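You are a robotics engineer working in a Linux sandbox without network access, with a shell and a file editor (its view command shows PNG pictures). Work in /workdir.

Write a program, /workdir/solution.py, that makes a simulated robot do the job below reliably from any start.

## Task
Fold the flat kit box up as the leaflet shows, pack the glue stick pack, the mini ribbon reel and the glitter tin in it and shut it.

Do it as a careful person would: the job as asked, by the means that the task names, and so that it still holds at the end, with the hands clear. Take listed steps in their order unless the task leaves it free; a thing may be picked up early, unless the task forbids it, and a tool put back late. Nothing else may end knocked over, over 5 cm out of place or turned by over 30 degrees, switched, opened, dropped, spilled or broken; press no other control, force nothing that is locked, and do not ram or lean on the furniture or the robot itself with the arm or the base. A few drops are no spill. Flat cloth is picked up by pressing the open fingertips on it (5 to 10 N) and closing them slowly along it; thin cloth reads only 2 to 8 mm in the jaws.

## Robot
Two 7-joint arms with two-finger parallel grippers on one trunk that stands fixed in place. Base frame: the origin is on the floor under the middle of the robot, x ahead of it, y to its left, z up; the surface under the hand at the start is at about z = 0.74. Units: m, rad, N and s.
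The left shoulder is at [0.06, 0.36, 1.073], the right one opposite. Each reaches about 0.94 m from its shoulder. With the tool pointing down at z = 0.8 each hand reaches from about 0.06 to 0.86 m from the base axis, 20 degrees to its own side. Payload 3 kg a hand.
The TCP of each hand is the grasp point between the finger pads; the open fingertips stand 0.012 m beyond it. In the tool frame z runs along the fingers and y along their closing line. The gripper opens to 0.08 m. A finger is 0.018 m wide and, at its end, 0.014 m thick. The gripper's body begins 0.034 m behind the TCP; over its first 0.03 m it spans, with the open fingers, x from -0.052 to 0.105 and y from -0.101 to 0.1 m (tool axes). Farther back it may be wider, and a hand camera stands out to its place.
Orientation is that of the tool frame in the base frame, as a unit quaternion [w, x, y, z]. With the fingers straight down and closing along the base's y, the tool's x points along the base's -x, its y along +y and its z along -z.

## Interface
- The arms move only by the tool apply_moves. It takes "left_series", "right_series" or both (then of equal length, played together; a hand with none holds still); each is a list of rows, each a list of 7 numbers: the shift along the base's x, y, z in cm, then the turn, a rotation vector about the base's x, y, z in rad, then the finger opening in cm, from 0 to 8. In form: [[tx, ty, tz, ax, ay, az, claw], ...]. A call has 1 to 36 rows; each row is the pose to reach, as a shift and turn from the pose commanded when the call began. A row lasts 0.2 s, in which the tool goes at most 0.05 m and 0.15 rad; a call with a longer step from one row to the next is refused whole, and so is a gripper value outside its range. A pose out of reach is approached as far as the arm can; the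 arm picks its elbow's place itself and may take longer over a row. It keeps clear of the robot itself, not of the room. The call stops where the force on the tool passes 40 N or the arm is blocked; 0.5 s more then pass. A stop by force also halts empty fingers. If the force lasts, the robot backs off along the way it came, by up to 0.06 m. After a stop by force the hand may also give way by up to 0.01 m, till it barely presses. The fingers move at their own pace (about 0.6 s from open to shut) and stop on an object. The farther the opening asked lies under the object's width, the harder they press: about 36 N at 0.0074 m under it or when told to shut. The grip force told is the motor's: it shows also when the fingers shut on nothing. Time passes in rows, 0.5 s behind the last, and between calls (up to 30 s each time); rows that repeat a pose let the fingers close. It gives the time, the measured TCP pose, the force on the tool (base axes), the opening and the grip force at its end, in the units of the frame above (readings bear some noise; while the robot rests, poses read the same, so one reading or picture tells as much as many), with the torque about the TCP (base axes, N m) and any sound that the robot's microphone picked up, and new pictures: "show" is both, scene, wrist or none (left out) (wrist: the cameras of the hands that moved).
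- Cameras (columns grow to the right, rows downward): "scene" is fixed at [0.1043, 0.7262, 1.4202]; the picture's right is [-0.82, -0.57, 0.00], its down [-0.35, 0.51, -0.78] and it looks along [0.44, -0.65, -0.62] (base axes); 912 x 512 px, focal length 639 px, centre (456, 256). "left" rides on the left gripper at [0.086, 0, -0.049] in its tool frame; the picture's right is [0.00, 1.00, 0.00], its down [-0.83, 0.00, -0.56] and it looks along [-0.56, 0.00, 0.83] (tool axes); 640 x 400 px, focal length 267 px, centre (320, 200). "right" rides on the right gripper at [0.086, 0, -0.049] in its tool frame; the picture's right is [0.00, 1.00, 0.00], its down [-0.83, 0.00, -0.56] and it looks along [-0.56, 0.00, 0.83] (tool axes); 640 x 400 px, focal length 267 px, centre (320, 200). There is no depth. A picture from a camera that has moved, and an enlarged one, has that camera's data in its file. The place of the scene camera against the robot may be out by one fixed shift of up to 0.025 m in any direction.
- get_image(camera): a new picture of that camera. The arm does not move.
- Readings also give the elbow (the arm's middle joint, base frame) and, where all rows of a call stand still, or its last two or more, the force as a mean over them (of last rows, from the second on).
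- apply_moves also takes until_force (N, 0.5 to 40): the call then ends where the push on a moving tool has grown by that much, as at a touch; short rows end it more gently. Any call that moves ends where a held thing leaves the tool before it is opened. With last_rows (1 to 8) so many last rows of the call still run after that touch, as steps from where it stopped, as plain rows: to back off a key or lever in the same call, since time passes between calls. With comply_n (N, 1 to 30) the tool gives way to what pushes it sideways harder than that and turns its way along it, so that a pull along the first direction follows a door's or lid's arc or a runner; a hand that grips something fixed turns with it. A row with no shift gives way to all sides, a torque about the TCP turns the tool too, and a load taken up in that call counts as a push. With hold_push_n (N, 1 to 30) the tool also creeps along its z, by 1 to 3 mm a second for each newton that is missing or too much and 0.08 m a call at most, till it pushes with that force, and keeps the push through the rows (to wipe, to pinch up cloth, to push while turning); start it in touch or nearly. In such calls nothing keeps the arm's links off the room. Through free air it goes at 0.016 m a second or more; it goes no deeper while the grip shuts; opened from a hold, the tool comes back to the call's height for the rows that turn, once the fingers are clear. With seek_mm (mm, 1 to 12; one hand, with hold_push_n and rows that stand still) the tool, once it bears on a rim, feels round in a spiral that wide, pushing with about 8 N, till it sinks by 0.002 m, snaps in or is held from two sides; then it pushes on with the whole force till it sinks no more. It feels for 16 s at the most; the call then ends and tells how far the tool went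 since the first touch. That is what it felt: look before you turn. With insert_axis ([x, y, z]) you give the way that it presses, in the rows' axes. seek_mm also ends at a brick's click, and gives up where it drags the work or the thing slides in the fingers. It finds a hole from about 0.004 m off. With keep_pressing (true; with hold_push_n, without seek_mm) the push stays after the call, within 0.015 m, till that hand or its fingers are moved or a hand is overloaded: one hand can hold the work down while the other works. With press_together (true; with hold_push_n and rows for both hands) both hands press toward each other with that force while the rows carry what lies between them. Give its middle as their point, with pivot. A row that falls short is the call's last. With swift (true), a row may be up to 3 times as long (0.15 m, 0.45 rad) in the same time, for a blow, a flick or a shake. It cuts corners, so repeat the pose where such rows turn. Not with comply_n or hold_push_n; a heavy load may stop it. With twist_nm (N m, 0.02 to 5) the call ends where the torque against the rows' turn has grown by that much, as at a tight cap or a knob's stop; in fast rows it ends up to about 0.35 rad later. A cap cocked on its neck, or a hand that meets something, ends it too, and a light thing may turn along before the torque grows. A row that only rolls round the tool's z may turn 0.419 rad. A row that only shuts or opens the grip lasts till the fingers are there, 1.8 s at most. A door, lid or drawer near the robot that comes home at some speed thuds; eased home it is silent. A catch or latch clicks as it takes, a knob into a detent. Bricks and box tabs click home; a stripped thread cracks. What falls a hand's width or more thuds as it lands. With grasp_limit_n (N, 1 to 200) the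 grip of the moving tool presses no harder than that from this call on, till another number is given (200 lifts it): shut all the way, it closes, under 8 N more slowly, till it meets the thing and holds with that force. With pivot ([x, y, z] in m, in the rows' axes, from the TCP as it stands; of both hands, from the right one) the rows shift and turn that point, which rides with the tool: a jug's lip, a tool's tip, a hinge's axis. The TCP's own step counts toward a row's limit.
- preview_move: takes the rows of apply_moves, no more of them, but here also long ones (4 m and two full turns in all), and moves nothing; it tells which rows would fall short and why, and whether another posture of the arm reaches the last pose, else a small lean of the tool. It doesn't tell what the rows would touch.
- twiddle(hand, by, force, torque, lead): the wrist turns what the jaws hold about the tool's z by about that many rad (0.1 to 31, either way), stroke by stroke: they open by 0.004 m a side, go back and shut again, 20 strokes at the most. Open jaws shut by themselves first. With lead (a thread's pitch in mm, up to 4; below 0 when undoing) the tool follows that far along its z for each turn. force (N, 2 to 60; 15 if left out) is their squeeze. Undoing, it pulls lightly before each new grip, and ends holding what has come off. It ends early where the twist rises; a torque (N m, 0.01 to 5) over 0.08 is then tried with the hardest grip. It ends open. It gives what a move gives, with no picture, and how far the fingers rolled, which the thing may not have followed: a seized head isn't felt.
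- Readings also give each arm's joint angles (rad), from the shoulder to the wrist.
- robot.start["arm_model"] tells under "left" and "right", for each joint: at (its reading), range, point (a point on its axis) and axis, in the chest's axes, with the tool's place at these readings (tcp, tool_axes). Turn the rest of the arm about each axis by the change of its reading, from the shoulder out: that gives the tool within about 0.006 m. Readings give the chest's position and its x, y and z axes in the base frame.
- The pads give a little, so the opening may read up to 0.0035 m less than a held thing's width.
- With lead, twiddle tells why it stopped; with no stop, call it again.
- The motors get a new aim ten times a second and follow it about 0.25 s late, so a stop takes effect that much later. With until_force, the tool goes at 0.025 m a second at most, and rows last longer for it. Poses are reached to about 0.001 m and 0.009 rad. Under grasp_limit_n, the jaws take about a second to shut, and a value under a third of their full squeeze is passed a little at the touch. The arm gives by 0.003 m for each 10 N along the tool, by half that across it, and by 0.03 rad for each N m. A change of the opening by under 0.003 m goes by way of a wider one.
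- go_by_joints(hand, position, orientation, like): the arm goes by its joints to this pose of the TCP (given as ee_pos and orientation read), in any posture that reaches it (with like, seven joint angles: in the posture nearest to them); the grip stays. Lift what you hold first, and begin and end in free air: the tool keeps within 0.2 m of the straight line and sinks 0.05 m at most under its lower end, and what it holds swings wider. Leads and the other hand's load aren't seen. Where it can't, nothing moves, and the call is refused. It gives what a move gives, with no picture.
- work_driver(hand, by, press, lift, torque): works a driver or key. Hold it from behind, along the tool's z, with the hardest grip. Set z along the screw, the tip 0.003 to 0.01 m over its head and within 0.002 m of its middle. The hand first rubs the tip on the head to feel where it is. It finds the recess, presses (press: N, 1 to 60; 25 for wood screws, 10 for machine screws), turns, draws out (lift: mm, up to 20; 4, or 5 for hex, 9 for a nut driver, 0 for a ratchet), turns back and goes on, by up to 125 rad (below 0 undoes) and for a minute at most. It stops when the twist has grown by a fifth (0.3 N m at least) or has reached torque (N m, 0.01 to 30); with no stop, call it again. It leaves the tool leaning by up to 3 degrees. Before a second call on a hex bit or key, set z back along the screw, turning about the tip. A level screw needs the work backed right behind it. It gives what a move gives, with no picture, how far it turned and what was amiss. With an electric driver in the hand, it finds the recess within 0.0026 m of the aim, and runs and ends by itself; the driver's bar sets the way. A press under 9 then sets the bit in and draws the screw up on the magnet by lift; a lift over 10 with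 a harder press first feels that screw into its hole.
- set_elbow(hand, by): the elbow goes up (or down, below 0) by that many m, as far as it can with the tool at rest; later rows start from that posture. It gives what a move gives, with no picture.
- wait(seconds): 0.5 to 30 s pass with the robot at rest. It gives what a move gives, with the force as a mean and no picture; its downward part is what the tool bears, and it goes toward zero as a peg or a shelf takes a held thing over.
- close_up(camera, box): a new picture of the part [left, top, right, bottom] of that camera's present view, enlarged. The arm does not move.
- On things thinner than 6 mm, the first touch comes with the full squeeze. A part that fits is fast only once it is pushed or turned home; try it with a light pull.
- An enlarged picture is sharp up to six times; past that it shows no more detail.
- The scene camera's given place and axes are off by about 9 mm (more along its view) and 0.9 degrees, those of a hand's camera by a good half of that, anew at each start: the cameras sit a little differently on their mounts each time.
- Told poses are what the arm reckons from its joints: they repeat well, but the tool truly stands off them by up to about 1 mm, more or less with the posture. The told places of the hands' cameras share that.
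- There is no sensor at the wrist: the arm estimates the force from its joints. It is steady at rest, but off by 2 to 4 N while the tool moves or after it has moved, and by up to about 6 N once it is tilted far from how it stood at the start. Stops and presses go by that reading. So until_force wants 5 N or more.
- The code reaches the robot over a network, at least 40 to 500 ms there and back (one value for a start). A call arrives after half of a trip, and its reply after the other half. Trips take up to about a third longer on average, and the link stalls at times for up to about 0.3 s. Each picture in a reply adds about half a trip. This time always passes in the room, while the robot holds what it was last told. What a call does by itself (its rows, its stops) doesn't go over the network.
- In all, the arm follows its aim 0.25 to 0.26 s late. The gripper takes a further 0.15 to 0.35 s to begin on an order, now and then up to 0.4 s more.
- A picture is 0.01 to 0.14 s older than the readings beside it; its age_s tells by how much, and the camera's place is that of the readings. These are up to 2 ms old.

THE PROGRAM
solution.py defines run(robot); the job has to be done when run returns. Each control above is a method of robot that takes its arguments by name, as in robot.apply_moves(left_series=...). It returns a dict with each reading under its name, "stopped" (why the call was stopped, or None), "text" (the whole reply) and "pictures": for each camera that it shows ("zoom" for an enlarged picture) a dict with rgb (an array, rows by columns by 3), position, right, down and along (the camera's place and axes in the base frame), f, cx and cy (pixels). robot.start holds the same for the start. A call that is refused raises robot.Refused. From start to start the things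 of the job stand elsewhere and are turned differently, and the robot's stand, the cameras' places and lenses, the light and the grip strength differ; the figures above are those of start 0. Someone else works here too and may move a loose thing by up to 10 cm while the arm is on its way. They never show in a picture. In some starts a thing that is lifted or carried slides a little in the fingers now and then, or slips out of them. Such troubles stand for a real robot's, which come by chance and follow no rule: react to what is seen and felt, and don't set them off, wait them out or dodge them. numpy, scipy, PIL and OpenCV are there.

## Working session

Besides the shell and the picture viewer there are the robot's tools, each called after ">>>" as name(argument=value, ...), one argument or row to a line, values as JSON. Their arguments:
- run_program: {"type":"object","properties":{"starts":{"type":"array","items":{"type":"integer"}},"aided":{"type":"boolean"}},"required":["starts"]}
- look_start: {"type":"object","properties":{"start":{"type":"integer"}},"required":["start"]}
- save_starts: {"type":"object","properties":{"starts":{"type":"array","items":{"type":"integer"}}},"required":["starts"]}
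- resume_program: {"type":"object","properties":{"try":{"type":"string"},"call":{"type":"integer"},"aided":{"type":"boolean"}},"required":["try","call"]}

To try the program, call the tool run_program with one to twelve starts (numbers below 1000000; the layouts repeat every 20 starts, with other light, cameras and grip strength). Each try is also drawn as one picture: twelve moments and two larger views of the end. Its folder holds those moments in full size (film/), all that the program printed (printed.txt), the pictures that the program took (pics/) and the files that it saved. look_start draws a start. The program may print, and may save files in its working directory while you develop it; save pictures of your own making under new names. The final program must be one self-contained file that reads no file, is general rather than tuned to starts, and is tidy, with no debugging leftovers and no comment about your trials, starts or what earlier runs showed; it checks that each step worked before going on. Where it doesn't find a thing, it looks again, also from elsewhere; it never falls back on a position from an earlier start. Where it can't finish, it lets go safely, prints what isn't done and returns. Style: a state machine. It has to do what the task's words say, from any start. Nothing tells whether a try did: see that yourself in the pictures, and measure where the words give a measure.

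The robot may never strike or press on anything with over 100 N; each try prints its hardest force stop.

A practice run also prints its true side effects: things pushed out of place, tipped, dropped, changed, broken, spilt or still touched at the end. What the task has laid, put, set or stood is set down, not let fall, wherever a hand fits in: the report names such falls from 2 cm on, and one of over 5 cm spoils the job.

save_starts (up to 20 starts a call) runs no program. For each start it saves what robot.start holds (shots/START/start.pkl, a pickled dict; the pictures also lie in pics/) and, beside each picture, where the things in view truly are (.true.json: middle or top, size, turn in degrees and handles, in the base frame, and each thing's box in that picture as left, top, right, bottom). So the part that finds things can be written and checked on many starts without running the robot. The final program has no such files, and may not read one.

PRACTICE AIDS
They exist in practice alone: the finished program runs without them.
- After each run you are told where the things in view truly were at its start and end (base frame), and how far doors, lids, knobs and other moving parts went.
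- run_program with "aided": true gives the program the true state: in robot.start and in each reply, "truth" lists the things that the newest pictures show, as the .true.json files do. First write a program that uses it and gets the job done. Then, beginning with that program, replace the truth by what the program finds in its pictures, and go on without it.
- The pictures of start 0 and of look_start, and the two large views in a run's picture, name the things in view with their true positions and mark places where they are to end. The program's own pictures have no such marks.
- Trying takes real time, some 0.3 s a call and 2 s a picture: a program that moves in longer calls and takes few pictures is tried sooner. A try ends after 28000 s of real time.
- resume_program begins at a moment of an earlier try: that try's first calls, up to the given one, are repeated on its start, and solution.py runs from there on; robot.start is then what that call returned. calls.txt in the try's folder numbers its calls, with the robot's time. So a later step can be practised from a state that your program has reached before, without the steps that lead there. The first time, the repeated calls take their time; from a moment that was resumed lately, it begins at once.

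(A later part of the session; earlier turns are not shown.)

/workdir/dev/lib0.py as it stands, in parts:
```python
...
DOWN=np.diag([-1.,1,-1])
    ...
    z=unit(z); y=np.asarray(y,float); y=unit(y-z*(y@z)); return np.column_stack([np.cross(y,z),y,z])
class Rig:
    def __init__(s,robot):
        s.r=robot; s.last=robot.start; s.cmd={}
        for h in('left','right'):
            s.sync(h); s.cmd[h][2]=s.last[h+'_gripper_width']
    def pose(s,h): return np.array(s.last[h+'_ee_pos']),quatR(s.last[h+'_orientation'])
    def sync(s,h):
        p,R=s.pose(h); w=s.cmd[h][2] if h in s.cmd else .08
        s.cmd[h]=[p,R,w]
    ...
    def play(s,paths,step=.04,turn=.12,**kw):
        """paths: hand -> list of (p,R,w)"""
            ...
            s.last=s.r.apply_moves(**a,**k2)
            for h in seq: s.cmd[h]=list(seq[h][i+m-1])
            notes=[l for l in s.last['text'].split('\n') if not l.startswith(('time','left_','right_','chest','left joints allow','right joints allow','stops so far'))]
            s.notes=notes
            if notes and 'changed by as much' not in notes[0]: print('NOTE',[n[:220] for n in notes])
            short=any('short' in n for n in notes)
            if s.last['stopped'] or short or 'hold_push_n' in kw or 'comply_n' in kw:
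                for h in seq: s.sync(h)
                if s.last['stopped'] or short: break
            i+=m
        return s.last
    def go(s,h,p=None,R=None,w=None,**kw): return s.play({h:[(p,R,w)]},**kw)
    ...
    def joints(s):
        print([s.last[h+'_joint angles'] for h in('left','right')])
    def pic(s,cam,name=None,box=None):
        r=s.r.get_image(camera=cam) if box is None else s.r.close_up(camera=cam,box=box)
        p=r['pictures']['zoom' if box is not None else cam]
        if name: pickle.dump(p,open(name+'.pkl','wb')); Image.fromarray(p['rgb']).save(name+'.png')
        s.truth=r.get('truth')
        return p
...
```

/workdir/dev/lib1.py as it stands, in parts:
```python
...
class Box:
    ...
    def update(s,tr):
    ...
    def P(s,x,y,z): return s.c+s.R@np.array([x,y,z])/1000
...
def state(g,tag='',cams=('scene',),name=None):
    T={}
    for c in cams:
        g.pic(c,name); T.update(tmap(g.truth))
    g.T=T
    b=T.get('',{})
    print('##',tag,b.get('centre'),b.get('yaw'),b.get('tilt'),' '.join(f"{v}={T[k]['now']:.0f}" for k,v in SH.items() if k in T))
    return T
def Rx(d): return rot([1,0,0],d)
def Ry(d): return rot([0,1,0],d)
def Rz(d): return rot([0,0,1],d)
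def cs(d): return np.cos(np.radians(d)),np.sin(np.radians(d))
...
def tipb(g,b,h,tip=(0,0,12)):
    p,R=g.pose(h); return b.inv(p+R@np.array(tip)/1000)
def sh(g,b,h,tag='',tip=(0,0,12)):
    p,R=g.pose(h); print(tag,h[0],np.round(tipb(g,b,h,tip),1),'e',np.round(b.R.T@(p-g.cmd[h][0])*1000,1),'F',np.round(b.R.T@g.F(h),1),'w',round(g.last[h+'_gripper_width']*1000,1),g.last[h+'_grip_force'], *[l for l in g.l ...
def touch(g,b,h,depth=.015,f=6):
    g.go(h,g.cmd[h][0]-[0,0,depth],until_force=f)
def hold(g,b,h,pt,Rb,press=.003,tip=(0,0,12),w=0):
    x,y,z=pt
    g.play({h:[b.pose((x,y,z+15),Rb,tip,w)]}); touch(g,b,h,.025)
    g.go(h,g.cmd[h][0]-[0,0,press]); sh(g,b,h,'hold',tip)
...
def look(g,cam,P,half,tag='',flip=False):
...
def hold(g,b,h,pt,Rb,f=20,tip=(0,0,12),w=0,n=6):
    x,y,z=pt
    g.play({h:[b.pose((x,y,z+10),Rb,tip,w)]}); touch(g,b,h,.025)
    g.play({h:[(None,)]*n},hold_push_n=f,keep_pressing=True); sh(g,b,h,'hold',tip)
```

```bash
cd /workdir/dev; sed -i "s/                if s.last\['stopped'\] or short: break/                if short and STRICT: raise Abort()\n                if s.last['stopped'] or short: break/; s/^class Rig:/STRICT=True\nclass Abort(Exception): pass\ndef run(robot):\n    try: main(robot)\n    except Abort: print('ABORT')\nclass Rig:/" lib0.py
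cat > p3.py <<'EOF'
def main(robot):
    g=Rig(robot); b=Box(robot.start['truth'])
    Rl=Rz(-90)@DOWN
    g.play({'left':[b.pose((20,50,200),Rl,w=80)]})
    hold(g,b,'left',(20,50,3),Rl,8,w=80)
    g.play({'left':[(g.cmd['left'][0]+[-.055,0,0],)]},step=.004,hold_push_n=8); sh(g,b,'left','drag')
    g.go('left',g.cmd['left'][0]+[0,0,.1])
    state(g); b.update(g.truth)
    tip=(0,-40,12)
    R=Ry(-12.0)@Rl
    Rr=Ry(10)@Rx(20)@Rz(90)@DOWN
    g.play({'left':[b.pose((-137,100,150),R,tip,w=80)],'right':[b.pose((60,-120,200),Rr,w=0)]})
    g.play({'right':[b.pose((60,-20,50),Rr,w=0)]})
    hold(g,b,'right',(60,-20,8),Rr,20)
    L=lambda t: look(g,'left',b.P(-125,Y,10),.04,t,True)
    Y=25
    for push in (1.5,3,5):
        g.pic('scene'); b.update(g.truth)
        g.play({'left':[b.pose((-140,Y,40),R,tip),b.pose((-140,Y,-9),R,tip)]})
        g.play({'left':[b.pose((-133.5+push,Y,-9),R,tip)]}); sh(g,b,'left','push',tip); L('push')
        for a in (5,10,20):
            g.play({'left':[b.pose((-88.5-(45-push)*cs(a)[0],Y,-9+(45-push)*cs(a)[1]),R,tip)]}); sh(g,b,'left',a,tip); state(g,a,('left',))
        g.play({'left':[b.pose((-150,Y,20),R,tip)]}); L('rel')
EOF
cat lib0.py lib1.py p3.py > ../solution.py
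```

```text
(no output)
```

>>> run_program(
  starts=[1],
  aided=true,
)

```text
start 1: the program ran to its end; ended at 17 s after 8 calls; force stops 0; side effects: none; picture: runs/015_start1/film.png
truly, at the start (base frame, m): flat kit box middle [0.463, 0.198, 0.741], turned -1.0 degrees; glue stick pack middle [0.617, -0.156, 0.752], turned 163.0 degrees; flat kit box inside top [0.463, 0.2, 0.743], turned -1.0 degrees; mini ribbon reel middle [0.581, -0.303, 0.753], turned 174.0 degrees; glitter tin middle [0.567, -0.217, 0.753], turned 149.0 degrees; box leaflet middle [0.797, 0.219, 0.873], turned -96.0 degrees; order tray middle [0.59, -0.226, 0.746], turned 159.0 degrees; flat kit box right side middle [0.572, 0.197, 0.741], turned to 0.0 degrees (shut 90.0, open 0.0); flat kit box right back ear middle [0.572, 0.301, 0.741], turned to 0.0 degrees (shut 90.0, open 0.0); flat kit box right front ear middle [0.57, 0.091, 0.741], turned to -0.0 degrees (shut 90.0, open 0.0); flat kit box back wall middle [0.464, 0.303, 0.741], turned to -0.0 degrees (shut 90.0, open 0.0); flat kit box front wall middle [0.461, 0.094, 0.741], turned to -0.0 degrees (shut 90.0, open 0.0); flat kit box right lid wing middle [0.564, 0.404, 0.741], turned to 0.0 degrees (shut 90.0, open 0.0); flat kit box wall top middle [0.461, 0.068, 0.741], turned to -0.0 degrees (shut 90.0, open 0.0); flat kit box inner wall middle [0.461, 0.043, 0.741], turned to -0.0 degrees (shut 90.0, open 0.0); purple t-shirt middle [0.832, -0.255, 0.776], its own corners (two of the hem, then the upper outer ends) [[0.832, -0.175, 0.742], [0.843, -0.248, 0.742], [0.74, -0.302, 0.741], [0.915, -0.2, 0.741]], the middle of its top edge [0.819, -0.337, 0.745], 19% lying open
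truly, at the end (base frame, m): flat kit box middle [0.428, 0.198, 0.742], turned -1.0 degrees; glue stick pack middle [0.617, -0.156, 0.752], turned 163.0 degrees; flat kit box inside top [0.428, 0.199, 0.743], turned -1.0 degrees; mini ribbon reel middle [0.581, -0.303, 0.753], turned 174.0 degrees; glitter tin middle [0.567, -0.217, 0.753], turned 149.0 degrees; flat kit box left back ear middle [0.32, 0.302, 0.742], turned to 0.1 degrees (shut 90.0, open 0.0); flat kit box back wall middle [0.429, 0.302, 0.742], turned to -0.0 degrees (shut 90.0, open 0.0); flat kit box left side middle [0.318, 0.199, 0.742], turned to 0.1 degrees (shut 90.0, open 0.0); flat kit box left lid wing middle [0.33, 0.405, 0.742], turned to 0.0 degrees (shut 90.0, open 0.0); flat kit box lid middle [0.43, 0.401, 0.741], turned to 0.0 degrees (shut 90.0, open 0.0); flat kit box inner wall middle [0.426, 0.042, 0.742], turned to -0.0 degrees (shut 90.0, open 0.0); flat kit box wall top middle [0.426, 0.067, 0.742], turned to -0.0 degrees (shut 90.0, open 0.0); flat kit box right front ear middle [0.536, 0.09, 0.742], turned to -0.0 degrees (shut 90.0, open 0.0); flat kit box front wall middle [0.427, 0.093, 0.742], turned to 0.1 degrees (shut 90.0, open 0.0); flat kit box right back ear middle [0.538, 0.3, 0.742], turned to 0.1 degrees (shut 90.0, open 0.0); flat kit box left front ear middle [0.318, 0.092, 0.742], turned to -0.0 degrees (shut 90.0, open 0.0)
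truly, parts that move: flat kit box right side turns from 90 (shut) to 0 (open) degrees: 0 at the start, 0 to 0.2 on the way, 0.2 at the end; flat kit box right back ear turns from 90 (shut) to 0 (open) degrees: 0 at the start, 0 to 0.1 on the way, 0.1 at the end; flat kit box right front ear turns from 90 (shut) to 0 (open) degrees: -0 at the start, -0 to -0 on the way, -0 at the end; flat kit box back wall turns from 90 (shut) to 0 (open) degrees: -0 at the start, -0 to -0 on the way, -0 at the end; flat kit box front wall turns from 90 (shut) to 0 (open) degrees: -0 at the start, -0 to 0.1 on the way, 0.1 at the end; flat kit box right lid wing turns from 90 (shut) to 0 (open) degrees: 0 at the start, 0 to 0 on the way, 0 at the end; flat kit box wall top turns from 90 (shut) to 0 (open) degrees: -0 at the start, -0 to -0 on the way, -0 at the end; flat kit box inner wall turns from 90 (shut) to 0 (open) degrees: -0 at the start, -0 to -0 on the way, -0 at the end
```

```bash
cd /workdir; cut -c1-130 $(dev/last)log.txt; cp $(dev/last)sheet.png pics/a.png
```

```text
hold l [20.3 50.2  3.3] e [0. 0. 0.] F [-2.5 -0.7  9.6] w 80.0 0.0
drag l [-33.8  49.3   3.3] e [0. 0. 0.] F [1.1 0.  6.6] w 79.7 0.0
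##  [0.428, 0.198, 0.742] -1.0 0 L=0 R=0 lf=-0 lb=0 rb=0 F=0 T=-0 B=-0 Lid=0 lw=0 rw=0
NOTE ['left hand out of reach, approached as far as the arm can: row 12 (row 12: joint 4 at its end (1 is at the shoulder); short 
ABORTcp: cannot stat '/workdir/runs/015_start1/sheet.png': No such file or directory
```

```bash
cd /workdir/dev; cat > p3.py <<'EOF'
def main(robot):
    g=Rig(robot); b=Box(robot.start['truth'])
    Rl=Rz(-90)@DOWN
    g.play({'left':[b.pose((20,0,200),Rl,w=80)]})
    hold(g,b,'left',(20,0,3),Rl,8,w=80)
    for d,a in (((0,-.05,0),0),((0,-.05,0),0),((.04,0,0),0),((0,0,0),20),((0,0,0),-20),((-.04,0,0),0),((-.02,0,0),0),((-.02,0,0),0),((-.02,0,0),0),((-.02,0,0),0),((0,.05,0),0)):
        g.play({'left':[(g.cmd['left'][0]+d,Rz(a)@g.cmd['left'][1])]},step=.005,turn=.05,hold_push_n=8); sh(g,b,'left','drag'); state(g,'',('left',))
    g.go('left',g.cmd['left'][0]+[0,0,.1]); g.pic('scene','s')
EOF
cat lib0.py lib1.py p3.py > ../solution.py
```

```text
(no output)
```

>>> run_program(
  starts=[1],
  aided=true,
)

```text
start 1: the program ran to its end; ended at 35 s after 28 calls; force stops 2, the hardest at 40 N; side effects: none; picture: runs/016_start1/film.png
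truly, at the start (base frame, m): flat kit box middle [0.463, 0.198, 0.741], turned -1.0 degrees; glue stick pack middle [0.617, -0.156, 0.752], turned 163.0 degrees; flat kit box inside top [0.463, 0.2, 0.743], turned -1.0 degrees; mini ribbon reel middle [0.581, -0.303, 0.753], turned 174.0 degrees; glitter tin middle [0.567, -0.217, 0.753], turned 149.0 degrees; box leaflet middle [0.797, 0.219, 0.873], turned -96.0 degrees; order tray middle [0.59, -0.226, 0.746], turned 159.0 degrees; flat kit box right side middle [0.572, 0.197, 0.741], turned to 0.0 degrees (shut 90.0, open 0.0); flat kit box right back ear middle [0.572, 0.301, 0.741], turned to 0.0 degrees (shut 90.0, open 0.0); flat kit box right front ear middle [0.57, 0.091, 0.741], turned to -0.0 degrees (shut 90.0, open 0.0); flat kit box back wall middle [0.464, 0.303, 0.741], turned to -0.0 degrees (shut 90.0, open 0.0); flat kit box front wall middle [0.461, 0.094, 0.741], turned to -0.0 degrees (shut 90.0, open 0.0); flat kit box right lid wing middle [0.564, 0.404, 0.741], turned to 0.0 degrees (shut 90.0, open 0.0); flat kit box wall top middle [0.461, 0.068, 0.741], turned to -0.0 degrees (shut 90.0, open 0.0); flat kit box inner wall middle [0.461, 0.043, 0.741], turned to -0.0 degrees (shut 90.0, open 0.0); purple t-shirt middle [0.832, -0.255, 0.776], its own corners (two of the hem, then the upper outer ends) [[0.832, -0.175, 0.742], [0.843, -0.248, 0.742], [0.74, -0.302, 0.741], [0.915, -0.2, 0.741]], the middle of its top edge [0.819, -0.337, 0.745], 19% lying open
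truly, at the end (base frame, m): flat kit box middle [0.408, 0.184, 0.741], turned -7.0 degrees; glue stick pack middle [0.617, -0.156, 0.752], turned 163.0 degrees; flat kit box inside top [0.408, 0.186, 0.743], turned -7.0 degrees; mini ribbon reel middle [0.581, -0.303, 0.753], turned 174.0 degrees; glitter tin middle [0.567, -0.217, 0.753], turned 149.0 degrees; flat kit box left side middle [0.3, 0.197, 0.742], turned to 0.0 degrees (shut 90.0, open 0.0); flat kit box back wall middle [0.421, 0.288, 0.741], turned to -0.0 degrees (shut 90.0, open 0.0); flat kit box front wall middle [0.396, 0.081, 0.742], turned to 0.0 degrees (shut 90.0, open 0.0); flat kit box left back ear middle [0.312, 0.3, 0.742], turned to 0.2 degrees (shut 90.0, open 0.0); flat kit box left front ear middle [0.287, 0.091, 0.742], turned to 0.0 degrees (shut 90.0, open 0.0); flat kit box right side middle [0.517, 0.171, 0.742], turned to 0.2 degrees (shut 90.0, open 0.0); flat kit box inner wall middle [0.39, 0.03, 0.742], turned to -0.0 degrees (shut 90.0, open 0.0); flat kit box right back ear middle [0.529, 0.274, 0.742], turned to 0.2 degrees (shut 90.0, open 0.0); flat kit box right front ear middle [0.504, 0.065, 0.742], turned to 0.0 degrees (shut 90.0, open 0.0); flat kit box lid middle [0.432, 0.386, 0.741], turned to 0.0 degrees (shut 90.0, open 0.0); flat kit box left lid wing middle [0.334, 0.401, 0.742], turned to 0.0 degrees (shut 90.0, open 0.0)
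truly, parts that move: flat kit box right side turns from 90 (shut) to 0 (open) degrees: 0 at the start, 0 to 0.2 on the way, 0.2 at the end; flat kit box right back ear turns from 90 (shut) to 0 (open) degrees: 0 at the start, 0 to 0.2 on the way, 0.2 at the end; flat kit box right front ear turns from 90 (shut) to 0 (open) degrees: -0 at the start, -0 to -0 on the way, 0 at the end; flat kit box back wall turns from 90 (shut) to 0 (open) degrees: -0 at the start, -0 to -0 on the way, -0 at the end; flat kit box front wall turns from 90 (shut) to 0 (open) degrees: -0 at the start, -0 to -0 on the way, 0 at the end; flat kit box right lid wing turns from 90 (shut) to 0 (open) degrees: 0 at the start, 0 to 0 on the way, 0 at the end; flat kit box wall top turns from 90 (shut) to 0 (open) degrees: -0 at the start, -0 to -0 on the way, -0 at the end; flat kit box inner wall turns from 90 (shut) to 0 (open) degrees: -0 at the start, -0 to -0 on the way, -0 at the end
```

```bash
cd /workdir; cut -c1-75 $(dev/last)log.txt; cp $(dev/last)s.png pics/a.png
```

```text
hold l [19.7 -0.2  3.3] e [0. 0. 0.] F [-1.6 -0.8  7.8] w 80.0 0.0
drag l [ 20.9 -49.3   3.5] e [0. 0. 0.] F [ 0.2  3.1 10.9] w 80.0 0.0
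##  [0.464, 0.161, 0.741] -1.0 0 L=0 R=0 lf=0 rf=0 lb=0 rb=0 F=0 T=-0 I=-0 
NOTE ['stopped in row 3 (left hand): the force on the tool passed its limit
drag l [ 19.9 -54.2   3.4] e [0. 0. 0.] F [-0.4 -1.6  2. ] w 80.0 0.0
##  [0.463, 0.159, 0.741] -2.0 0 L=0 R=0 lf=0 rf=0 lb=0 rb=0 F=0 T=-0 I=-0 
NOTE ['stopped in row 3 (left hand): the force on the tool passed its limit
drag l [ 24.4 -53.1   3.4] e [0. 0. 0.] F [ 0.  -1.4 -0.6] w 80.0 0.1
##  [0.465, 0.159, 0.741] -1.0 0 L=0 R=0 lf=0 rf=0 lb=0 rb=0 F=0 T=-0 I=-0 
drag l [ 24.6 -53.4   3.3] e [0. 0. 0.] F [-1.3 -0.5  9.5] w 80.0 0.1
##  [0.464, 0.158, 0.741] 0.0 0 L=0 R=0 lf=0 rf=0 lb=0 rb=0 F=0 T=-0 I=-0 B
drag l [ 24.4 -54.6   3.2] e [0. 0. 0.] F [-1.  -2.4 10.2] w 80.0 0.1
##  [0.465, 0.159, 0.741] -1.0 0 L=0 R=0 lf=0 rf=0 lb=0 rb=0 F=0 T=-0 I=-0 
drag l [-14.7 -54.2   3.2] e [0. 0. 0.] F [ 4.1 -0.9  8.2] w 79.6 0.1
##  [0.446, 0.159, 0.741] -3.0 0 L=0 R=0 lf=0 rf=0 lb=0 rb=0 F=0 T=-0 I=-0 
drag l [-34.1 -54.3   3.3] e [0. 0. 0.] F [ 4.1 -1.5  6.7] w 79.7 0.0
##  [0.436, 0.158, 0.741] -3.0 0 L=0 R=0 lf=0 rf=0 lb=0 rb=0 F=0 T=-0 I=-0 
drag l [-55.2 -54.3   3.3] e [0. 0. 0.] F [ 2.3 -0.2  8.2] w 80.0 0.2
##  [0.424, 0.158, 0.741] -4.0 0 L=0 R=0 lf=0 rf=0 lb=0 rb=0 F=0 T=-0 I=-0 
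drag l [-76.1 -54.7   3.3] e [0. 0. 0.] F [ 4.  -0.9  4.5] w 80.0 0.1
##  [0.415, 0.157, 0.741] -5.0 0 L=0 R=0 lf=0 rf=0 lb=0 rb=0 F=0 T=-0 I=-0 
drag l [-95.4 -54.6   3.3] e [0. 0. 0.] F [3.4 1.3 8.1] w 80.0 0.0
##  [0.407, 0.156, 0.741] -5.0 0 L=0 R=0 lf=0 rf=0 lb=0 rb=0 F=0 T=-0 I=-0 
drag l [-96.9  -5.9   3.4] e [0. 0. 0.] F [-0.6 -5.5 11.8] w 80.0 0.0
##  [0.408, 0.184, 0.741] -7.0 0 L=0 R=0 lf=0 rf=0 lb=0 rb=0 F=0 T=-0 I=-0 
```

```bash
cd /workdir/dev; cat > p3.py <<'EOF'
def main(robot):
    g=Rig(robot); b=Box(robot.start['truth'])
    g.play({'left':[b.pose((150,40,200),DOWN,w=80),b.pose((150,40,10),DOWN,w=80)]})
    touch(g,b,'left'); sh(g,b,'left','table'); z0=tipb(g,b,'left')[2]
    g.play({'left':[b.pose((150,40,z0+.7),DOWN)]})
    g.play({'left':[b.pose((75,40,z0+.7),DOWN)]},step=.008); sh(g,b,'left','pushed')
    g.go('left',g.cmd['left'][0]+[0.01,0,.1])
    state(g); b.update(g.truth)
    Rl=Rx(-15)@Rz(-90)@DOWN
    g.play({'left':[b.pose((30,65,50),Rl,w=80)]})
    hold(g,b,'left',(30,65,5),Rl,15,w=80)
    tip=(0,40,12)
    R=Rx(15)@Ry(-12.0)@Rz(90)@DOWN
    g.play({'right':[b.pose((-137,-150,150),R,tip,w=80),b.pose((-137,-50,50),R,tip,w=80)]}); g.joints()
    L=lambda t: look(g,'right',b.P(-125,Y,10),.04,t,True)
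    Y=-50
    for push in (1.5,3,5):
        g.pic('right'); b.update(g.truth)
        g.play({'right':[b.pose((-140,Y,40),R,tip),b.pose((-140,Y,-9),R,tip)]})
        g.play({'right':[b.pose((-133.5+push,Y,-9),R,tip)]}); sh(g,b,'right','push',tip); L('push')
        for a in (5,10,20):
            g.play({'right':[b.pose((-88.5-(45-push)*cs(a)[0],Y,-9+(45-push)*cs(a)[1]),R,tip)]}); sh(g,b,'right',a,tip); state(g,a,('right',))
        g.play({'right':[b.pose((-150,Y,20),R,tip)]}); L('rel')
EOF
cat lib0.py lib1.py p3.py > ../solution.py
```

```text
(no output)
```

>>> run_program(
  starts=[1],
  aided=true,
)

```text
start 1: the program ran to its end; ended at 47 s after 47 calls; force stops 0; side effects: kit box is still touched; picture: runs/017_start1/film.png
truly, at the start (base frame, m): flat kit box middle [0.463, 0.198, 0.741], turned -1.0 degrees; glue stick pack middle [0.617, -0.156, 0.752], turned 163.0 degrees; flat kit box inside top [0.463, 0.2, 0.743], turned -1.0 degrees; mini ribbon reel middle [0.581, -0.303, 0.753], turned 174.0 degrees; glitter tin middle [0.567, -0.217, 0.753], turned 149.0 degrees; box leaflet middle [0.797, 0.219, 0.873], turned -96.0 degrees; order tray middle [0.59, -0.226, 0.746], turned 159.0 degrees; flat kit box right side middle [0.572, 0.197, 0.741], turned to 0.0 degrees (shut 90.0, open 0.0); flat kit box right back ear middle [0.572, 0.301, 0.741], turned to 0.0 degrees (shut 90.0, open 0.0); flat kit box right front ear middle [0.57, 0.091, 0.741], turned to -0.0 degrees (shut 90.0, open 0.0); flat kit box back wall middle [0.464, 0.303, 0.741], turned to -0.0 degrees (shut 90.0, open 0.0); flat kit box front wall middle [0.461, 0.094, 0.741], turned to -0.0 degrees (shut 90.0, open 0.0); flat kit box right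 lid wing middle [0.564, 0.404, 0.741], turned to 0.0 degrees (shut 90.0, open 0.0); flat kit box wall top middle [0.461, 0.068, 0.741], turned to -0.0 degrees (shut 90.0, open 0.0); flat kit box inner wall middle [0.461, 0.043, 0.741], turned to -0.0 degrees (shut 90.0, open 0.0); purple t-shirt middle [0.832, -0.255, 0.776], its own corners (two of the hem, then the upper outer ends) [[0.832, -0.175, 0.742], [0.843, -0.248, 0.742], [0.74, -0.302, 0.741], [0.915, -0.2, 0.741]], the middle of its top edge [0.819, -0.337, 0.745], 19% lying open
truly, at the end (base frame, m): flat kit box middle [0.398, 0.201, 0.741], turned -1.0 degrees; glue stick pack middle [0.617, -0.156, 0.752], turned 163.0 degrees; flat kit box inside top [0.398, 0.203, 0.743], turned -1.0 degrees; flat kit box back wall middle [0.4, 0.306, 0.741], turned to 0.1 degrees (shut 90.0, open 0.0); flat kit box left front ear middle [0.287, 0.097, 0.742], turned to 0.1 degrees (shut 90.0, open 0.0); flat kit box left side middle [0.289, 0.204, 0.742], turned to 1.0 degrees (shut 90.0, open 0.0); flat kit box right back ear middle [0.509, 0.303, 0.742], turned to 1.2 degrees (shut 90.0, open 0.0); flat kit box right side middle [0.507, 0.199, 0.742], turned to 0.2 degrees (shut 90.0, open 0.0); flat kit box front wall middle [0.396, 0.097, 0.742], turned to 0.0 degrees (shut 90.0, open 0.0); flat kit box lid middle [0.403, 0.405, 0.742], turned to -0.1 degrees (shut 90.0, open 0.0); flat kit box wall top middle [0.395, 0.071, 0.742], turned to -0.0 degrees (shut 90.0, open 0.0); flat kit box left back ear middle [0.292, 0.307, 0.742], turned to 1.1 degrees (shut 90.0, open 0.0); flat kit box right lid wing middle [0.502, 0.405, 0.742], turned to 0.0 degrees (shut 90.0, open 0.0); flat kit box inner wall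 middle [0.395, 0.046, 0.742], turned to -0.0 degrees (shut 90.0, open 0.0); flat kit box left lid wing middle [0.304, 0.41, 0.742], turned to 0.0 degrees (shut 90.0, open 0.0); flat kit box right front ear middle [0.505, 0.092, 0.742], turned to -0.0 degrees (shut 90.0, open 0.0)
truly, parts that move: flat kit box right side turns from 90 (shut) to 0 (open) degrees: 0 at the start, -0.1 to 0.2 on the way, 0.2 at the end; flat kit box right back ear turns from 90 (shut) to 0 (open) degrees: 0 at the start, 0 to 4 on the way, 1.2 at the end; flat kit box right front ear turns from 90 (shut) to 0 (open) degrees: -0 at the start, -0 to -0 on the way, -0 at the end; flat kit box back wall turns from 90 (shut) to 0 (open) degrees: -0 at the start, -0 to 4.3 on the way, 0.1 at the end; flat kit box front wall turns from 90 (shut) to 0 (open) degrees: -0 at the start, -0 to -0 on the way, 0 at the end; flat kit box right lid wing turns from 90 (shut) to 0 (open) degrees: 0 at the start, 0 to 0 on the way, 0 at the end; flat kit box wall top turns from 90 (shut) to 0 (open) degrees: -0 at the start, -0 to -0 on the way, -0 at the end; flat kit box inner wall turns from 90 (shut) to 0 (open) degrees: -0 at the start, -0 to -0 on the way, -0 at the end
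```

```bash
cd /workdir; cut -c1-100 $(dev/last)log.txt; cp $(dev/last)sheet.png pics/a.png
```

```text
table l [150.   39.8   0.3] e [0. 0. 0.] F [-0.6 -1.6  0.5] w 80.0 0.0
pushed l [74.5 40.3  0.7] e [-0.5  0.3 -0.3] F [-0.2 -0.4 -0.9] w 80.0 0.0
##  [0.397, 0.202, 0.742] -2.0 0 L=0 R=-0 rf=0 rb=0 F=0 T=-0 I=-0 B=-0 Lid=0 rw=-0
hold l [30.4 65.1  5.2] e [0. 0. 0.] F [-3.   1.3 13.8] w 80.0 0.1
[[-0.487, 0.442, 0.618, 2.737, 0.258, 0.024, -1.773], [0.817, 0.496, 0.213, 2.248, -1.11, 0.162, 0.5
push r [-132.   -49.6   -8.7] e [0.  0.5 0.3] F [-0.5 -1.4  0.6] w 80.0 0.1
## push [0.397, 0.202, 0.741] -2.0 0 L=0 R=0 lf=0 rf=0 lb=0 rb=0 F=0 T=-0 I=-0 B=0 Lid=-0 lw=0 rw=0
5 r [-131.8  -50.    -5. ] e [0.1 0.1 0.2] F [0.4 0.  0.4] w 80.0 0.1
## 5 [0.397, 0.202, 0.741] -2.0 0 L=0 R=0 lf=0 rf=0 lb=0 rb=0 F=0 T=-0 I=-0 B=0 Lid=-0 lw=0 rw=0
10 r [-131.4  -49.7   -1.5] e [-0.   0.4 -0. ] F [0.4 0.  1. ] w 80.0 0.1
## 10 [0.397, 0.202, 0.741] -2.0 0 L=0 R=0 lf=0 rf=0 lb=0 rb=0 F=0 T=-0 I=-0 B=0 Lid=-0 lw=0 rw=0
20 r [-130.4  -50.4    6.3] e [-1.1 -0.3  0.5] F [-1.4 -0.6 -1.4] w 80.0 0.0
## 20 [0.397, 0.202, 0.742] -2.0 0 L=4 R=0 lf=0 rf=0 lb=0 rb=1 F=-0 T=-0 I=-0 B=1 Lid=-0 lw=0 rw=0
## rel [0.397, 0.202, 0.741] -2.0 0 L=1 R=0 lf=0 rf=0 lb=0 rb=1 F=-0 T=-0 I=-0 B=0 Lid=-0 lw=0 rw=0
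push r [-130.7  -50.    -9.1] e [-0.2  0.  -0.1] F [-1.  -0.3  1.6] w 80.0 0.1
## push [0.397, 0.202, 0.741] -2.0 0 L=1 R=0 lf=0 rf=0 lb=0 rb=1 F=-0 T=-0 I=-0 B=0 Lid=-0 lw=0 rw=0
5 r [-129.9  -49.4   -5. ] e [0.4 0.7 0.4] F [-1.7 -0.8  0.3] w 80.0 0.0
## 5 [0.397, 0.202, 0.741] -2.0 0 L=1 R=0 lf=0 rf=0 lb=0 rb=1 F=-0 T=-0 I=-0 B=0 Lid=-0 lw=0 rw=0
10 r [-129.8  -50.2   -2.1] e [ 0.1 -0.1 -0.4] F [-2.4  0.3 -2.2] w 80.0 0.0
## 10 [0.398, 0.202, 0.742] -2.0 0 L=3 R=0 lf=0 rf=0 lb=0 rb=1 F=-0 T=-0 I=-0 B=0 Lid=-0 lw=0 rw=0
20 r [-128.9  -50.4    4.7] e [-0.9 -0.2 -0.6] F [-4.1 -0.3 -1.8] w 80.0 0.3
## 20 [0.398, 0.202, 0.745] -1.0 2 L=6 R=0 lf=0 rf=0 lb=2 rb=2 F=-0 T=-0 I=-0 B=2 Lid=-0 lw=0 rw=0
## rel [0.398, 0.202, 0.741] -1.0 0 L=1 R=0 lf=0 rf=-0 lb=1 rb=1 F=0 T=-0 I=-0 B=0 Lid=-0 lw=0 rw=0
push r [-129.   -50.7   -9.4] e [-0.4 -0.5 -0.4] F [-3.1  0.   0.5] w 80.0 0.1
## push [0.398, 0.202, 0.741] -1.0 0 L=1 R=0 lf=0 rf=-0 lb=1 rb=1 F=0 T=-0 I=-0 B=0 Lid=-0 lw=0 rw=0
5 r [-128.5  -50.4   -5.5] e [-0.2 -0.1  0. ] F [-2.9 -2.2 -1.2] w 80.0 0.1
## 5 [0.398, 0.202, 0.743] -1.0 1 L=3 R=0 lf=0 rf=-0 lb=1 rb=1 F=0 T=-0 I=-0 B=1 Lid=-0 lw=0 rw=0
10 r [-128.5  -50.2   -2.2] e [-0.6  0.1 -0.1] F [-4.   0.7 -2.2] w 80.0 0.2
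## 10 [0.398, 0.202, 0.744] -1.0 2 L=4 R=0 lf=0 rf=-0 lb=2 rb=2 F=0 T=-0 I=-0 B=2 Lid=-0 lw=0 rw=0
20 r [-128.1  -50.5    4. ] e [-1.9 -0.1 -0.7] F [-4.5  0.6 -1.6] w 80.0 0.0
## 20 [0.398, 0.202, 0.747] -1.0 4 L=6 R=0 lf=0 rf=-0 lb=4 rb=4 F=0 T=-0 I=-0 B=4 Lid=-0 lw=0 rw=0
## rel [0.398, 0.201, 0.741] -1.0 0 L=1 R=0 lf=0 rf=-0 lb=1 rb=1 F=0 T=-0 I=-0 B=0 Lid=-0 lw=0 rw=0
```

```bash
cd /workdir/dev; sed -i "s/hold_push_n=f,keep_pressing=True); sh/hold_push_n=f,keep_pressing=True,insert_axis=[0,0,-1]); sh/" lib1.py; cat > p3.py <<'EOF'
def main(robot):
    g=Rig(robot); b=Box(robot.start['truth'])
    for h in('left','right'): g.cmd[h][2]=.08
    g.go('left',g.cmd['left'][0]+[0,0,.0]); g.pic('scene'); b.update(g.truth)
    Rl=Rx(-25)@Rz(-90)@DOWN
    g.play({'left':[b.pose((0,15,50),Rl,w=80)]})
    hold(g,b,'left',(0,15,7),Rl,22,w=80)
    tip=(0,40,-5)
    R=Rx(25)@Ry(-12.0)@Rz(90)@DOWN
    g.play({'right':[b.pose((-137,-180,150),R,tip,w=80),b.pose((-140,-50,50),R,tip,w=80)]}); g.joints()
    L=lambda t: look(g,'right',b.P(-125,Y,10),.05,t,True)
    Y=-50
    g.play({'right':[b.pose((-140,Y,-8),R,tip),b.pose((-126,Y,-8),R,tip)]}); sh(g,b,'right','under',tip); L('under')
    for a in (0,5,10,15,20,30,45):
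        g.play({'right':[b.pose((-86.5-40*cs(a)[0],Y,-2+40*cs(a)[1]),R,tip),(None,),(None,),(None,)]}); sh(g,b,'right',a,tip); L(a)
    g.play({'right':[b.pose((-150,Y,25),R,tip)]}); L('rel')
EOF
cat lib0.py lib1.py p3.py > ../solution.py; head -12 ../runs/017_start1/calls.txt
```

```text
1 2.2 s apply_moves
2 3.7 s apply_moves
3 4.6 s apply_moves
4 7.3 s apply_moves
5 8.6 s apply_moves
6 8.8 s get_image
7 12.5 s apply_moves
8 13.3 s apply_moves
9 14.8 s apply_moves
10 16.8 s apply_moves
11 21.7 s apply_moves
12 21.9 s get_image
```

>>> resume_program(
  try="017_start1",
  call=6,
  aided=true,
)

```text
start 1: the program ran to its end; ended at 43 s after 25 calls; force stops 3, the hardest at 40 N; side effects: kit box is still touched; picture: runs/018_start1/film.png
truly, at the start (base frame, m): flat kit box middle [0.463, 0.198, 0.741], turned -1.0 degrees; glue stick pack middle [0.617, -0.156, 0.752], turned 163.0 degrees; flat kit box inside top [0.463, 0.2, 0.743], turned -1.0 degrees; mini ribbon reel middle [0.581, -0.303, 0.753], turned 174.0 degrees; glitter tin middle [0.567, -0.217, 0.753], turned 149.0 degrees; box leaflet middle [0.797, 0.219, 0.873], turned -96.0 degrees; order tray middle [0.59, -0.226, 0.746], turned 159.0 degrees; flat kit box right side middle [0.572, 0.197, 0.741], turned to 0.0 degrees (shut 90.0, open 0.0); flat kit box right back ear middle [0.572, 0.301, 0.741], turned to 0.0 degrees (shut 90.0, open 0.0); flat kit box right front ear middle [0.57, 0.091, 0.741], turned to -0.0 degrees (shut 90.0, open 0.0); flat kit box back wall middle [0.464, 0.303, 0.741], turned to -0.0 degrees (shut 90.0, open 0.0); flat kit box front wall middle [0.461, 0.094, 0.741], turned to -0.0 degrees (shut 90.0, open 0.0); flat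 kit box right lid wing middle [0.564, 0.404, 0.741], turned to 0.0 degrees (shut 90.0, open 0.0); flat kit box wall top middle [0.461, 0.068, 0.741], turned to -0.0 degrees (shut 90.0, open 0.0); flat kit box inner wall middle [0.461, 0.043, 0.741], turned to -0.0 degrees (shut 90.0, open 0.0); purple t-shirt middle [0.832, -0.255, 0.776], its own corners (two of the hem, then the upper outer ends) [[0.832, -0.175, 0.742], [0.843, -0.248, 0.742], [0.74, -0.302, 0.741], [0.915, -0.2, 0.741]], the middle of its top edge [0.819, -0.337, 0.745], 19% lying open
truly, at the end (base frame, m): flat kit box middle [0.411, 0.205, 0.741], turned 2.0 degrees; glue stick pack middle [0.617, -0.156, 0.752], turned 163.0 degrees; flat kit box inside top [0.411, 0.206, 0.743], turned 2.0 degrees; flat kit box left side middle [0.302, 0.202, 0.742], turned to 1.4 degrees (shut 90.0, open 0.0); flat kit box left front ear middle [0.305, 0.095, 0.742], turned to 0.1 degrees (shut 90.0, open 0.0); flat kit box back wall middle [0.409, 0.309, 0.741], turned to 0.0 degrees (shut 90.0, open 0.0); flat kit box front wall middle [0.414, 0.1, 0.742], turned to 0.0 degrees (shut 90.0, open 0.0); flat kit box right side middle [0.521, 0.208, 0.742], turned to 0.1 degrees (shut 90.0, open 0.0); flat kit box left back ear middle [0.3, 0.305, 0.742], turned to 0.2 degrees (shut 90.0, open 0.0); flat kit box wall top middle [0.415, 0.075, 0.742], turned to -0.0 degrees (shut 90.0, open 0.0); flat kit box right back ear middle [0.518, 0.311, 0.742], turned to 0.2 degrees (shut 90.0, open 0.0); flat kit box inner wall middle [0.416, 0.049, 0.742], turned to -0.0 degrees (shut 90.0, open 0.0); flat kit box right front ear middle [0.523, 0.101, 0.742], turned to 0.0 degrees (shut 90.0, open 0.0); flat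 kit box lid middle [0.406, 0.408, 0.741], turned to -0.0 degrees (shut 90.0, open 0.0); flat kit box left lid wing middle [0.307, 0.408, 0.742], turned to 0.0 degrees (shut 90.0, open 0.0); flat kit box right lid wing middle [0.505, 0.413, 0.742], turned to 0.1 degrees (shut 90.0, open 0.0)
truly, parts that move: flat kit box right side turns from 90 (shut) to 0 (open) degrees: 0 at the start, -0.1 to 0.1 on the way, 0.1 at the end; flat kit box right back ear turns from 90 (shut) to 0 (open) degrees: 0 at the start, 0 to 0.2 on the way, 0.2 at the end; flat kit box right front ear turns from 90 (shut) to 0 (open) degrees: -0 at the start, -0 to -0 on the way, 0 at the end; flat kit box back wall turns from 90 (shut) to 0 (open) degrees: -0 at the start, -0 to 0.1 on the way, 0 at the end; flat kit box front wall turns from 90 (shut) to 0 (open) degrees: -0 at the start, -0 to 0.1 on the way, 0 at the end; flat kit box right lid wing turns from 90 (shut) to 0 (open) degrees: 0 at the start, 0 to 0.1 on the way, 0.1 at the end; flat kit box wall top turns from 90 (shut) to 0 (open) degrees: -0 at the start, -0 to -0 on the way, -0 at the end; flat kit box inner wall turns from 90 (shut) to 0 (open) degrees: -0 at the start, -0 to -0 on the way, -0 at the end
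```

```bash
cd /workdir; cut -c1-110 $(dev/last)log.txt; cp $(dev/last)sheet.png pics/a.png
```

```text
NOTE ['stopped in row 1 (left hand): the force on the tool passed its limit at 40 N (the readings are from aft
hold l [ 0.2 15.1  6.4] e [0. 0. 0.] F [-2.2 -2.2 24.7] w 80.0 0.0
[[-0.735, 0.597, 0.908, 2.791, 0.41, -0.072, -1.937], [1.602, 0.621, -0.288, 2.087, 1.96, 0.01, -2.046]]
NOTE ['stopped in row 3 (right hand): the force on the tool passed its limit at 40 N (the readings are from af
under r [-138.9  -49.5    7. ] e [0. 0. 0.] F [0.7 0.4 2.2] w 80.0 0.1
## under [0.397, 0.202, 0.741] -2.0 0 L=0 R=0 lf=0 rf=0 lb=0 rb=0 F=0 T=-0 I=-0 B=0 Lid=-0
NOTE ['stopped in row 3 (right hand): the force on the tool passed its limit at 40 N (the readings are from af
0 r [-130.2  -47.8    5.5] e [0. 0. 0.] F [-1.1  1.   4.6] w 80.0 0.1
## 0 [0.403, 0.204, 0.741] -1.0 0 L=0 R=0 lf=0 rf=0 lb=0 rb=0 F=0 T=-0 I=-0 B=0 Lid=-0
5 r [-129.5  -48.2    6.1] e [-3.1  1.7  4.9] F [-5.8 -1.4 14.1] w 79.6 0.0
## 5 [0.403, 0.204, 0.741] -1.0 0 L=0 R=0 lf=0 rf=0 lb=0 rb=0 F=0 T=-0 I=-0 B=0 Lid=-0
10 r [-127.3  -48.8    7.3] e [-1.4  1.3  2.3] F [-3.6 -0.3  6.7] w 79.7 0.3
## 10 [0.404, 0.204, 0.741] -1.0 0 L=0 R=0 lf=0 rf=0 lb=0 rb=0 F=0 T=-0 I=-0 B=0 Lid=-0
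15 r [-125.4  -50.2    8.3] e [-0.2 -0.1 -0.3] F [-1.8  0.6  0.2] w 80.0 0.0
## 15 [0.404, 0.204, 0.741] 0.0 0 L=1 R=0 lf=0 rf=0 lb=0 rb=0 F=0 T=-0 I=-0 B=0 Lid=-0
20 r [-124.   -50.4   11.3] e [ 0.1 -0.5 -0.7] F [-1.  -0.5  1. ] w 80.0 0.0
## 20 [0.406, 0.204, 0.741] 0.0 0 L=2 R=0 lf=0 rf=0 lb=0 rb=0 F=0 T=-0 I=-0 B=0 Lid=-0
30 r [-121.8  -50.3   17.5] e [-0.7 -0.3 -0.7] F [0.9 0.2 0.9] w 80.0 0.0
## 30 [0.408, 0.205, 0.741] 0.0 0 L=1 R=0 lf=0 rf=0 lb=0 rb=0 F=0 T=-0 I=-0 B=0 Lid=-0
45 r [-115.4  -50.2   25.4] e [-0.6 -0.2 -1.1] F [-0.1  0.4  0.3] w 80.0 0.1
## 45 [0.411, 0.205, 0.741] 2.0 0 L=1 R=0 lf=0 rf=0 lb=0 rb=0 F=0 T=-0 I=-0 B=0 Lid=-0
## rel [0.411, 0.205, 0.741] 2.0 0 L=1 R=0 lf=0 rf=0 lb=0 rb=0 F=0 T=-0 I=-0 B=0 Lid=-0
```

```bash
cd /workdir/dev; cat > p3.py <<'EOF'
def main(robot):
    g=Rig(robot); b=Box(robot.start['truth'])
    Rl=Rx(-25)@Rz(-90)@DOWN
    g.play({'left':[b.pose((0,5,50),Rl,w=80)]})
    hold(g,b,'left',(0,5,9),Rl,22,w=80)
    tip=(0,40,12)
    R=Rx(25)@Ry(-12.0)@Rz(90)@DOWN
    g.play({'right':[b.pose((-137,-180,150),R,tip,w=80),b.pose((-140,-50,50),R,tip,w=80)]}); g.joints()
    L=lambda t: look(g,'right',b.P(-125,Y,10),.05,t,True)
    Y=-50
    for push in (6,9):
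        g.pic('right'); b.update(g.truth)
        g.play({'right':[b.pose((-140,Y,40),R,tip),b.pose((-140,Y,-5),R,tip)]})
        g.play({'right':[b.pose((-133.5+push,Y,-5),R,tip)]},step=.003); sh(g,b,'right','push',tip); L('push')
        for a in (5,10,15,20,30,45):
            g.play({'right':[b.pose((-88.5-(45-push)*cs(a)[0],Y,-5+(45)*cs(a)[1]),R,tip),(None,),(None,),(None,)]}); sh(g,b,'right',a,tip); state(g,a,('right',))
        L('up')
        g.play({'right':[b.pose((-150,Y,30),R,tip)]}); L('rel')
EOF
cat lib0.py lib1.py p3.py > ../solution.py
```

```text
(no output)
```

>>> resume_program(
  try="017_start1",
  call=6,
  aided=true,
)

```text
start 1: the program ran to its end; ended at 56 s after 43 calls; force stops 0; side effects: kit box is still touched; picture: runs/019_start1/film.png
truly, at the start (base frame, m): flat kit box middle [0.463, 0.198, 0.741], turned -1.0 degrees; glue stick pack middle [0.617, -0.156, 0.752], turned 163.0 degrees; flat kit box inside top [0.463, 0.2, 0.743], turned -1.0 degrees; mini ribbon reel middle [0.581, -0.303, 0.753], turned 174.0 degrees; glitter tin middle [0.567, -0.217, 0.753], turned 149.0 degrees; box leaflet middle [0.797, 0.219, 0.873], turned -96.0 degrees; order tray middle [0.59, -0.226, 0.746], turned 159.0 degrees; flat kit box right side middle [0.572, 0.197, 0.741], turned to 0.0 degrees (shut 90.0, open 0.0); flat kit box right back ear middle [0.572, 0.301, 0.741], turned to 0.0 degrees (shut 90.0, open 0.0); flat kit box right front ear middle [0.57, 0.091, 0.741], turned to -0.0 degrees (shut 90.0, open 0.0); flat kit box back wall middle [0.464, 0.303, 0.741], turned to -0.0 degrees (shut 90.0, open 0.0); flat kit box front wall middle [0.461, 0.094, 0.741], turned to -0.0 degrees (shut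 90.0, open 0.0); flat kit box right lid wing middle [0.564, 0.404, 0.741], turned to 0.0 degrees (shut 90.0, open 0.0); flat kit box wall top middle [0.461, 0.068, 0.741], turned to -0.0 degrees (shut 90.0, open 0.0); flat kit box inner wall middle [0.461, 0.043, 0.741], turned to -0.0 degrees (shut 90.0, open 0.0); purple t-shirt middle [0.832, -0.255, 0.776], its own corners (two of the hem, then the upper outer ends) [[0.832, -0.175, 0.742], [0.843, -0.248, 0.742], [0.74, -0.302, 0.741], [0.915, -0.2, 0.741]], the middle of its top edge [0.819, -0.337, 0.745], 19% lying open
truly, at the end (base frame, m): flat kit box middle [0.398, 0.203, 0.741], turned -2.0 degrees; flat kit box inside top [0.398, 0.205, 0.743], turned -2.0 degrees; flat kit box left front ear middle [0.288, 0.099, 0.75], turned to 0.0 degrees (shut 90.0, open 0.0); flat kit box left side middle [0.29, 0.206, 0.75], turned to 23.2 degrees (shut 90.0, open 0.0); flat kit box back wall middle [0.401, 0.307, 0.741], turned to 0.1 degrees (shut 90.0, open 0.0); flat kit box right side middle [0.507, 0.2, 0.742], turned to 0.1 degrees (shut 90.0, open 0.0); flat kit box front wall middle [0.395, 0.099, 0.742], turned to 0.0 degrees (shut 90.0, open 0.0); flat kit box wall top middle [0.394, 0.073, 0.742], turned to -0.0 degrees (shut 90.0, open 0.0); flat kit box left back ear middle [0.294, 0.309, 0.75], turned to 0.1 degrees (shut 90.0, open 0.0); flat kit box right back ear middle [0.509, 0.303, 0.742], turned to 0.1 degrees (shut 90.0, open 0.0); flat kit box inner wall middle [0.393, 0.047, 0.742], turned to -0.0 degrees (shut 90.0, open 0.0); flat kit box right front ear middle [0.504, 0.093, 0.742], turned to 0.0 degrees (shut 90.0, open 0.0); flat kit box lid middle [0.403, 0.406, 0.742], turned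 to -0.1 degrees (shut 90.0, open 0.0); flat kit box right lid wing middle [0.503, 0.406, 0.742], turned to -0.0 degrees (shut 90.0, open 0.0); flat kit box left lid wing middle [0.304, 0.412, 0.742], turned to 0.0 degrees (shut 90.0, open 0.0); flat kit box lid flap middle [0.406, 0.5, 0.742], turned to 0.0 degrees (shut 90.0, open 0.0)
truly, parts that move: flat kit box right side turns from 90 (shut) to 0 (open) degrees: 0 at the start, -0.1 to 0.1 on the way, 0.1 at the end; flat kit box right back ear turns from 90 (shut) to 0 (open) degrees: 0 at the start, 0 to 0.1 on the way, 0.1 at the end; flat kit box right front ear turns from 90 (shut) to 0 (open) degrees: -0 at the start, -0 to -0 on the way, 0 at the end; flat kit box back wall turns from 90 (shut) to 0 (open) degrees: -0 at the start, -0 to 0.1 on the way, 0.1 at the end; flat kit box front wall turns from 90 (shut) to 0 (open) degrees: -0 at the start, -0 to -0 on the way, 0 at the end; flat kit box right lid wing turns from 90 (shut) to 0 (open) degrees: 0 at the start, 0 to 0 on the way, -0 at the end; flat kit box wall top turns from 90 (shut) to 0 (open) degrees: -0 at the start, -0 to -0 on the way, -0 at the end; flat kit box inner wall turns from 90 (shut) to 0 (open) degrees: -0 at the start, -0 to -0 on the way, -0 at the end
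```

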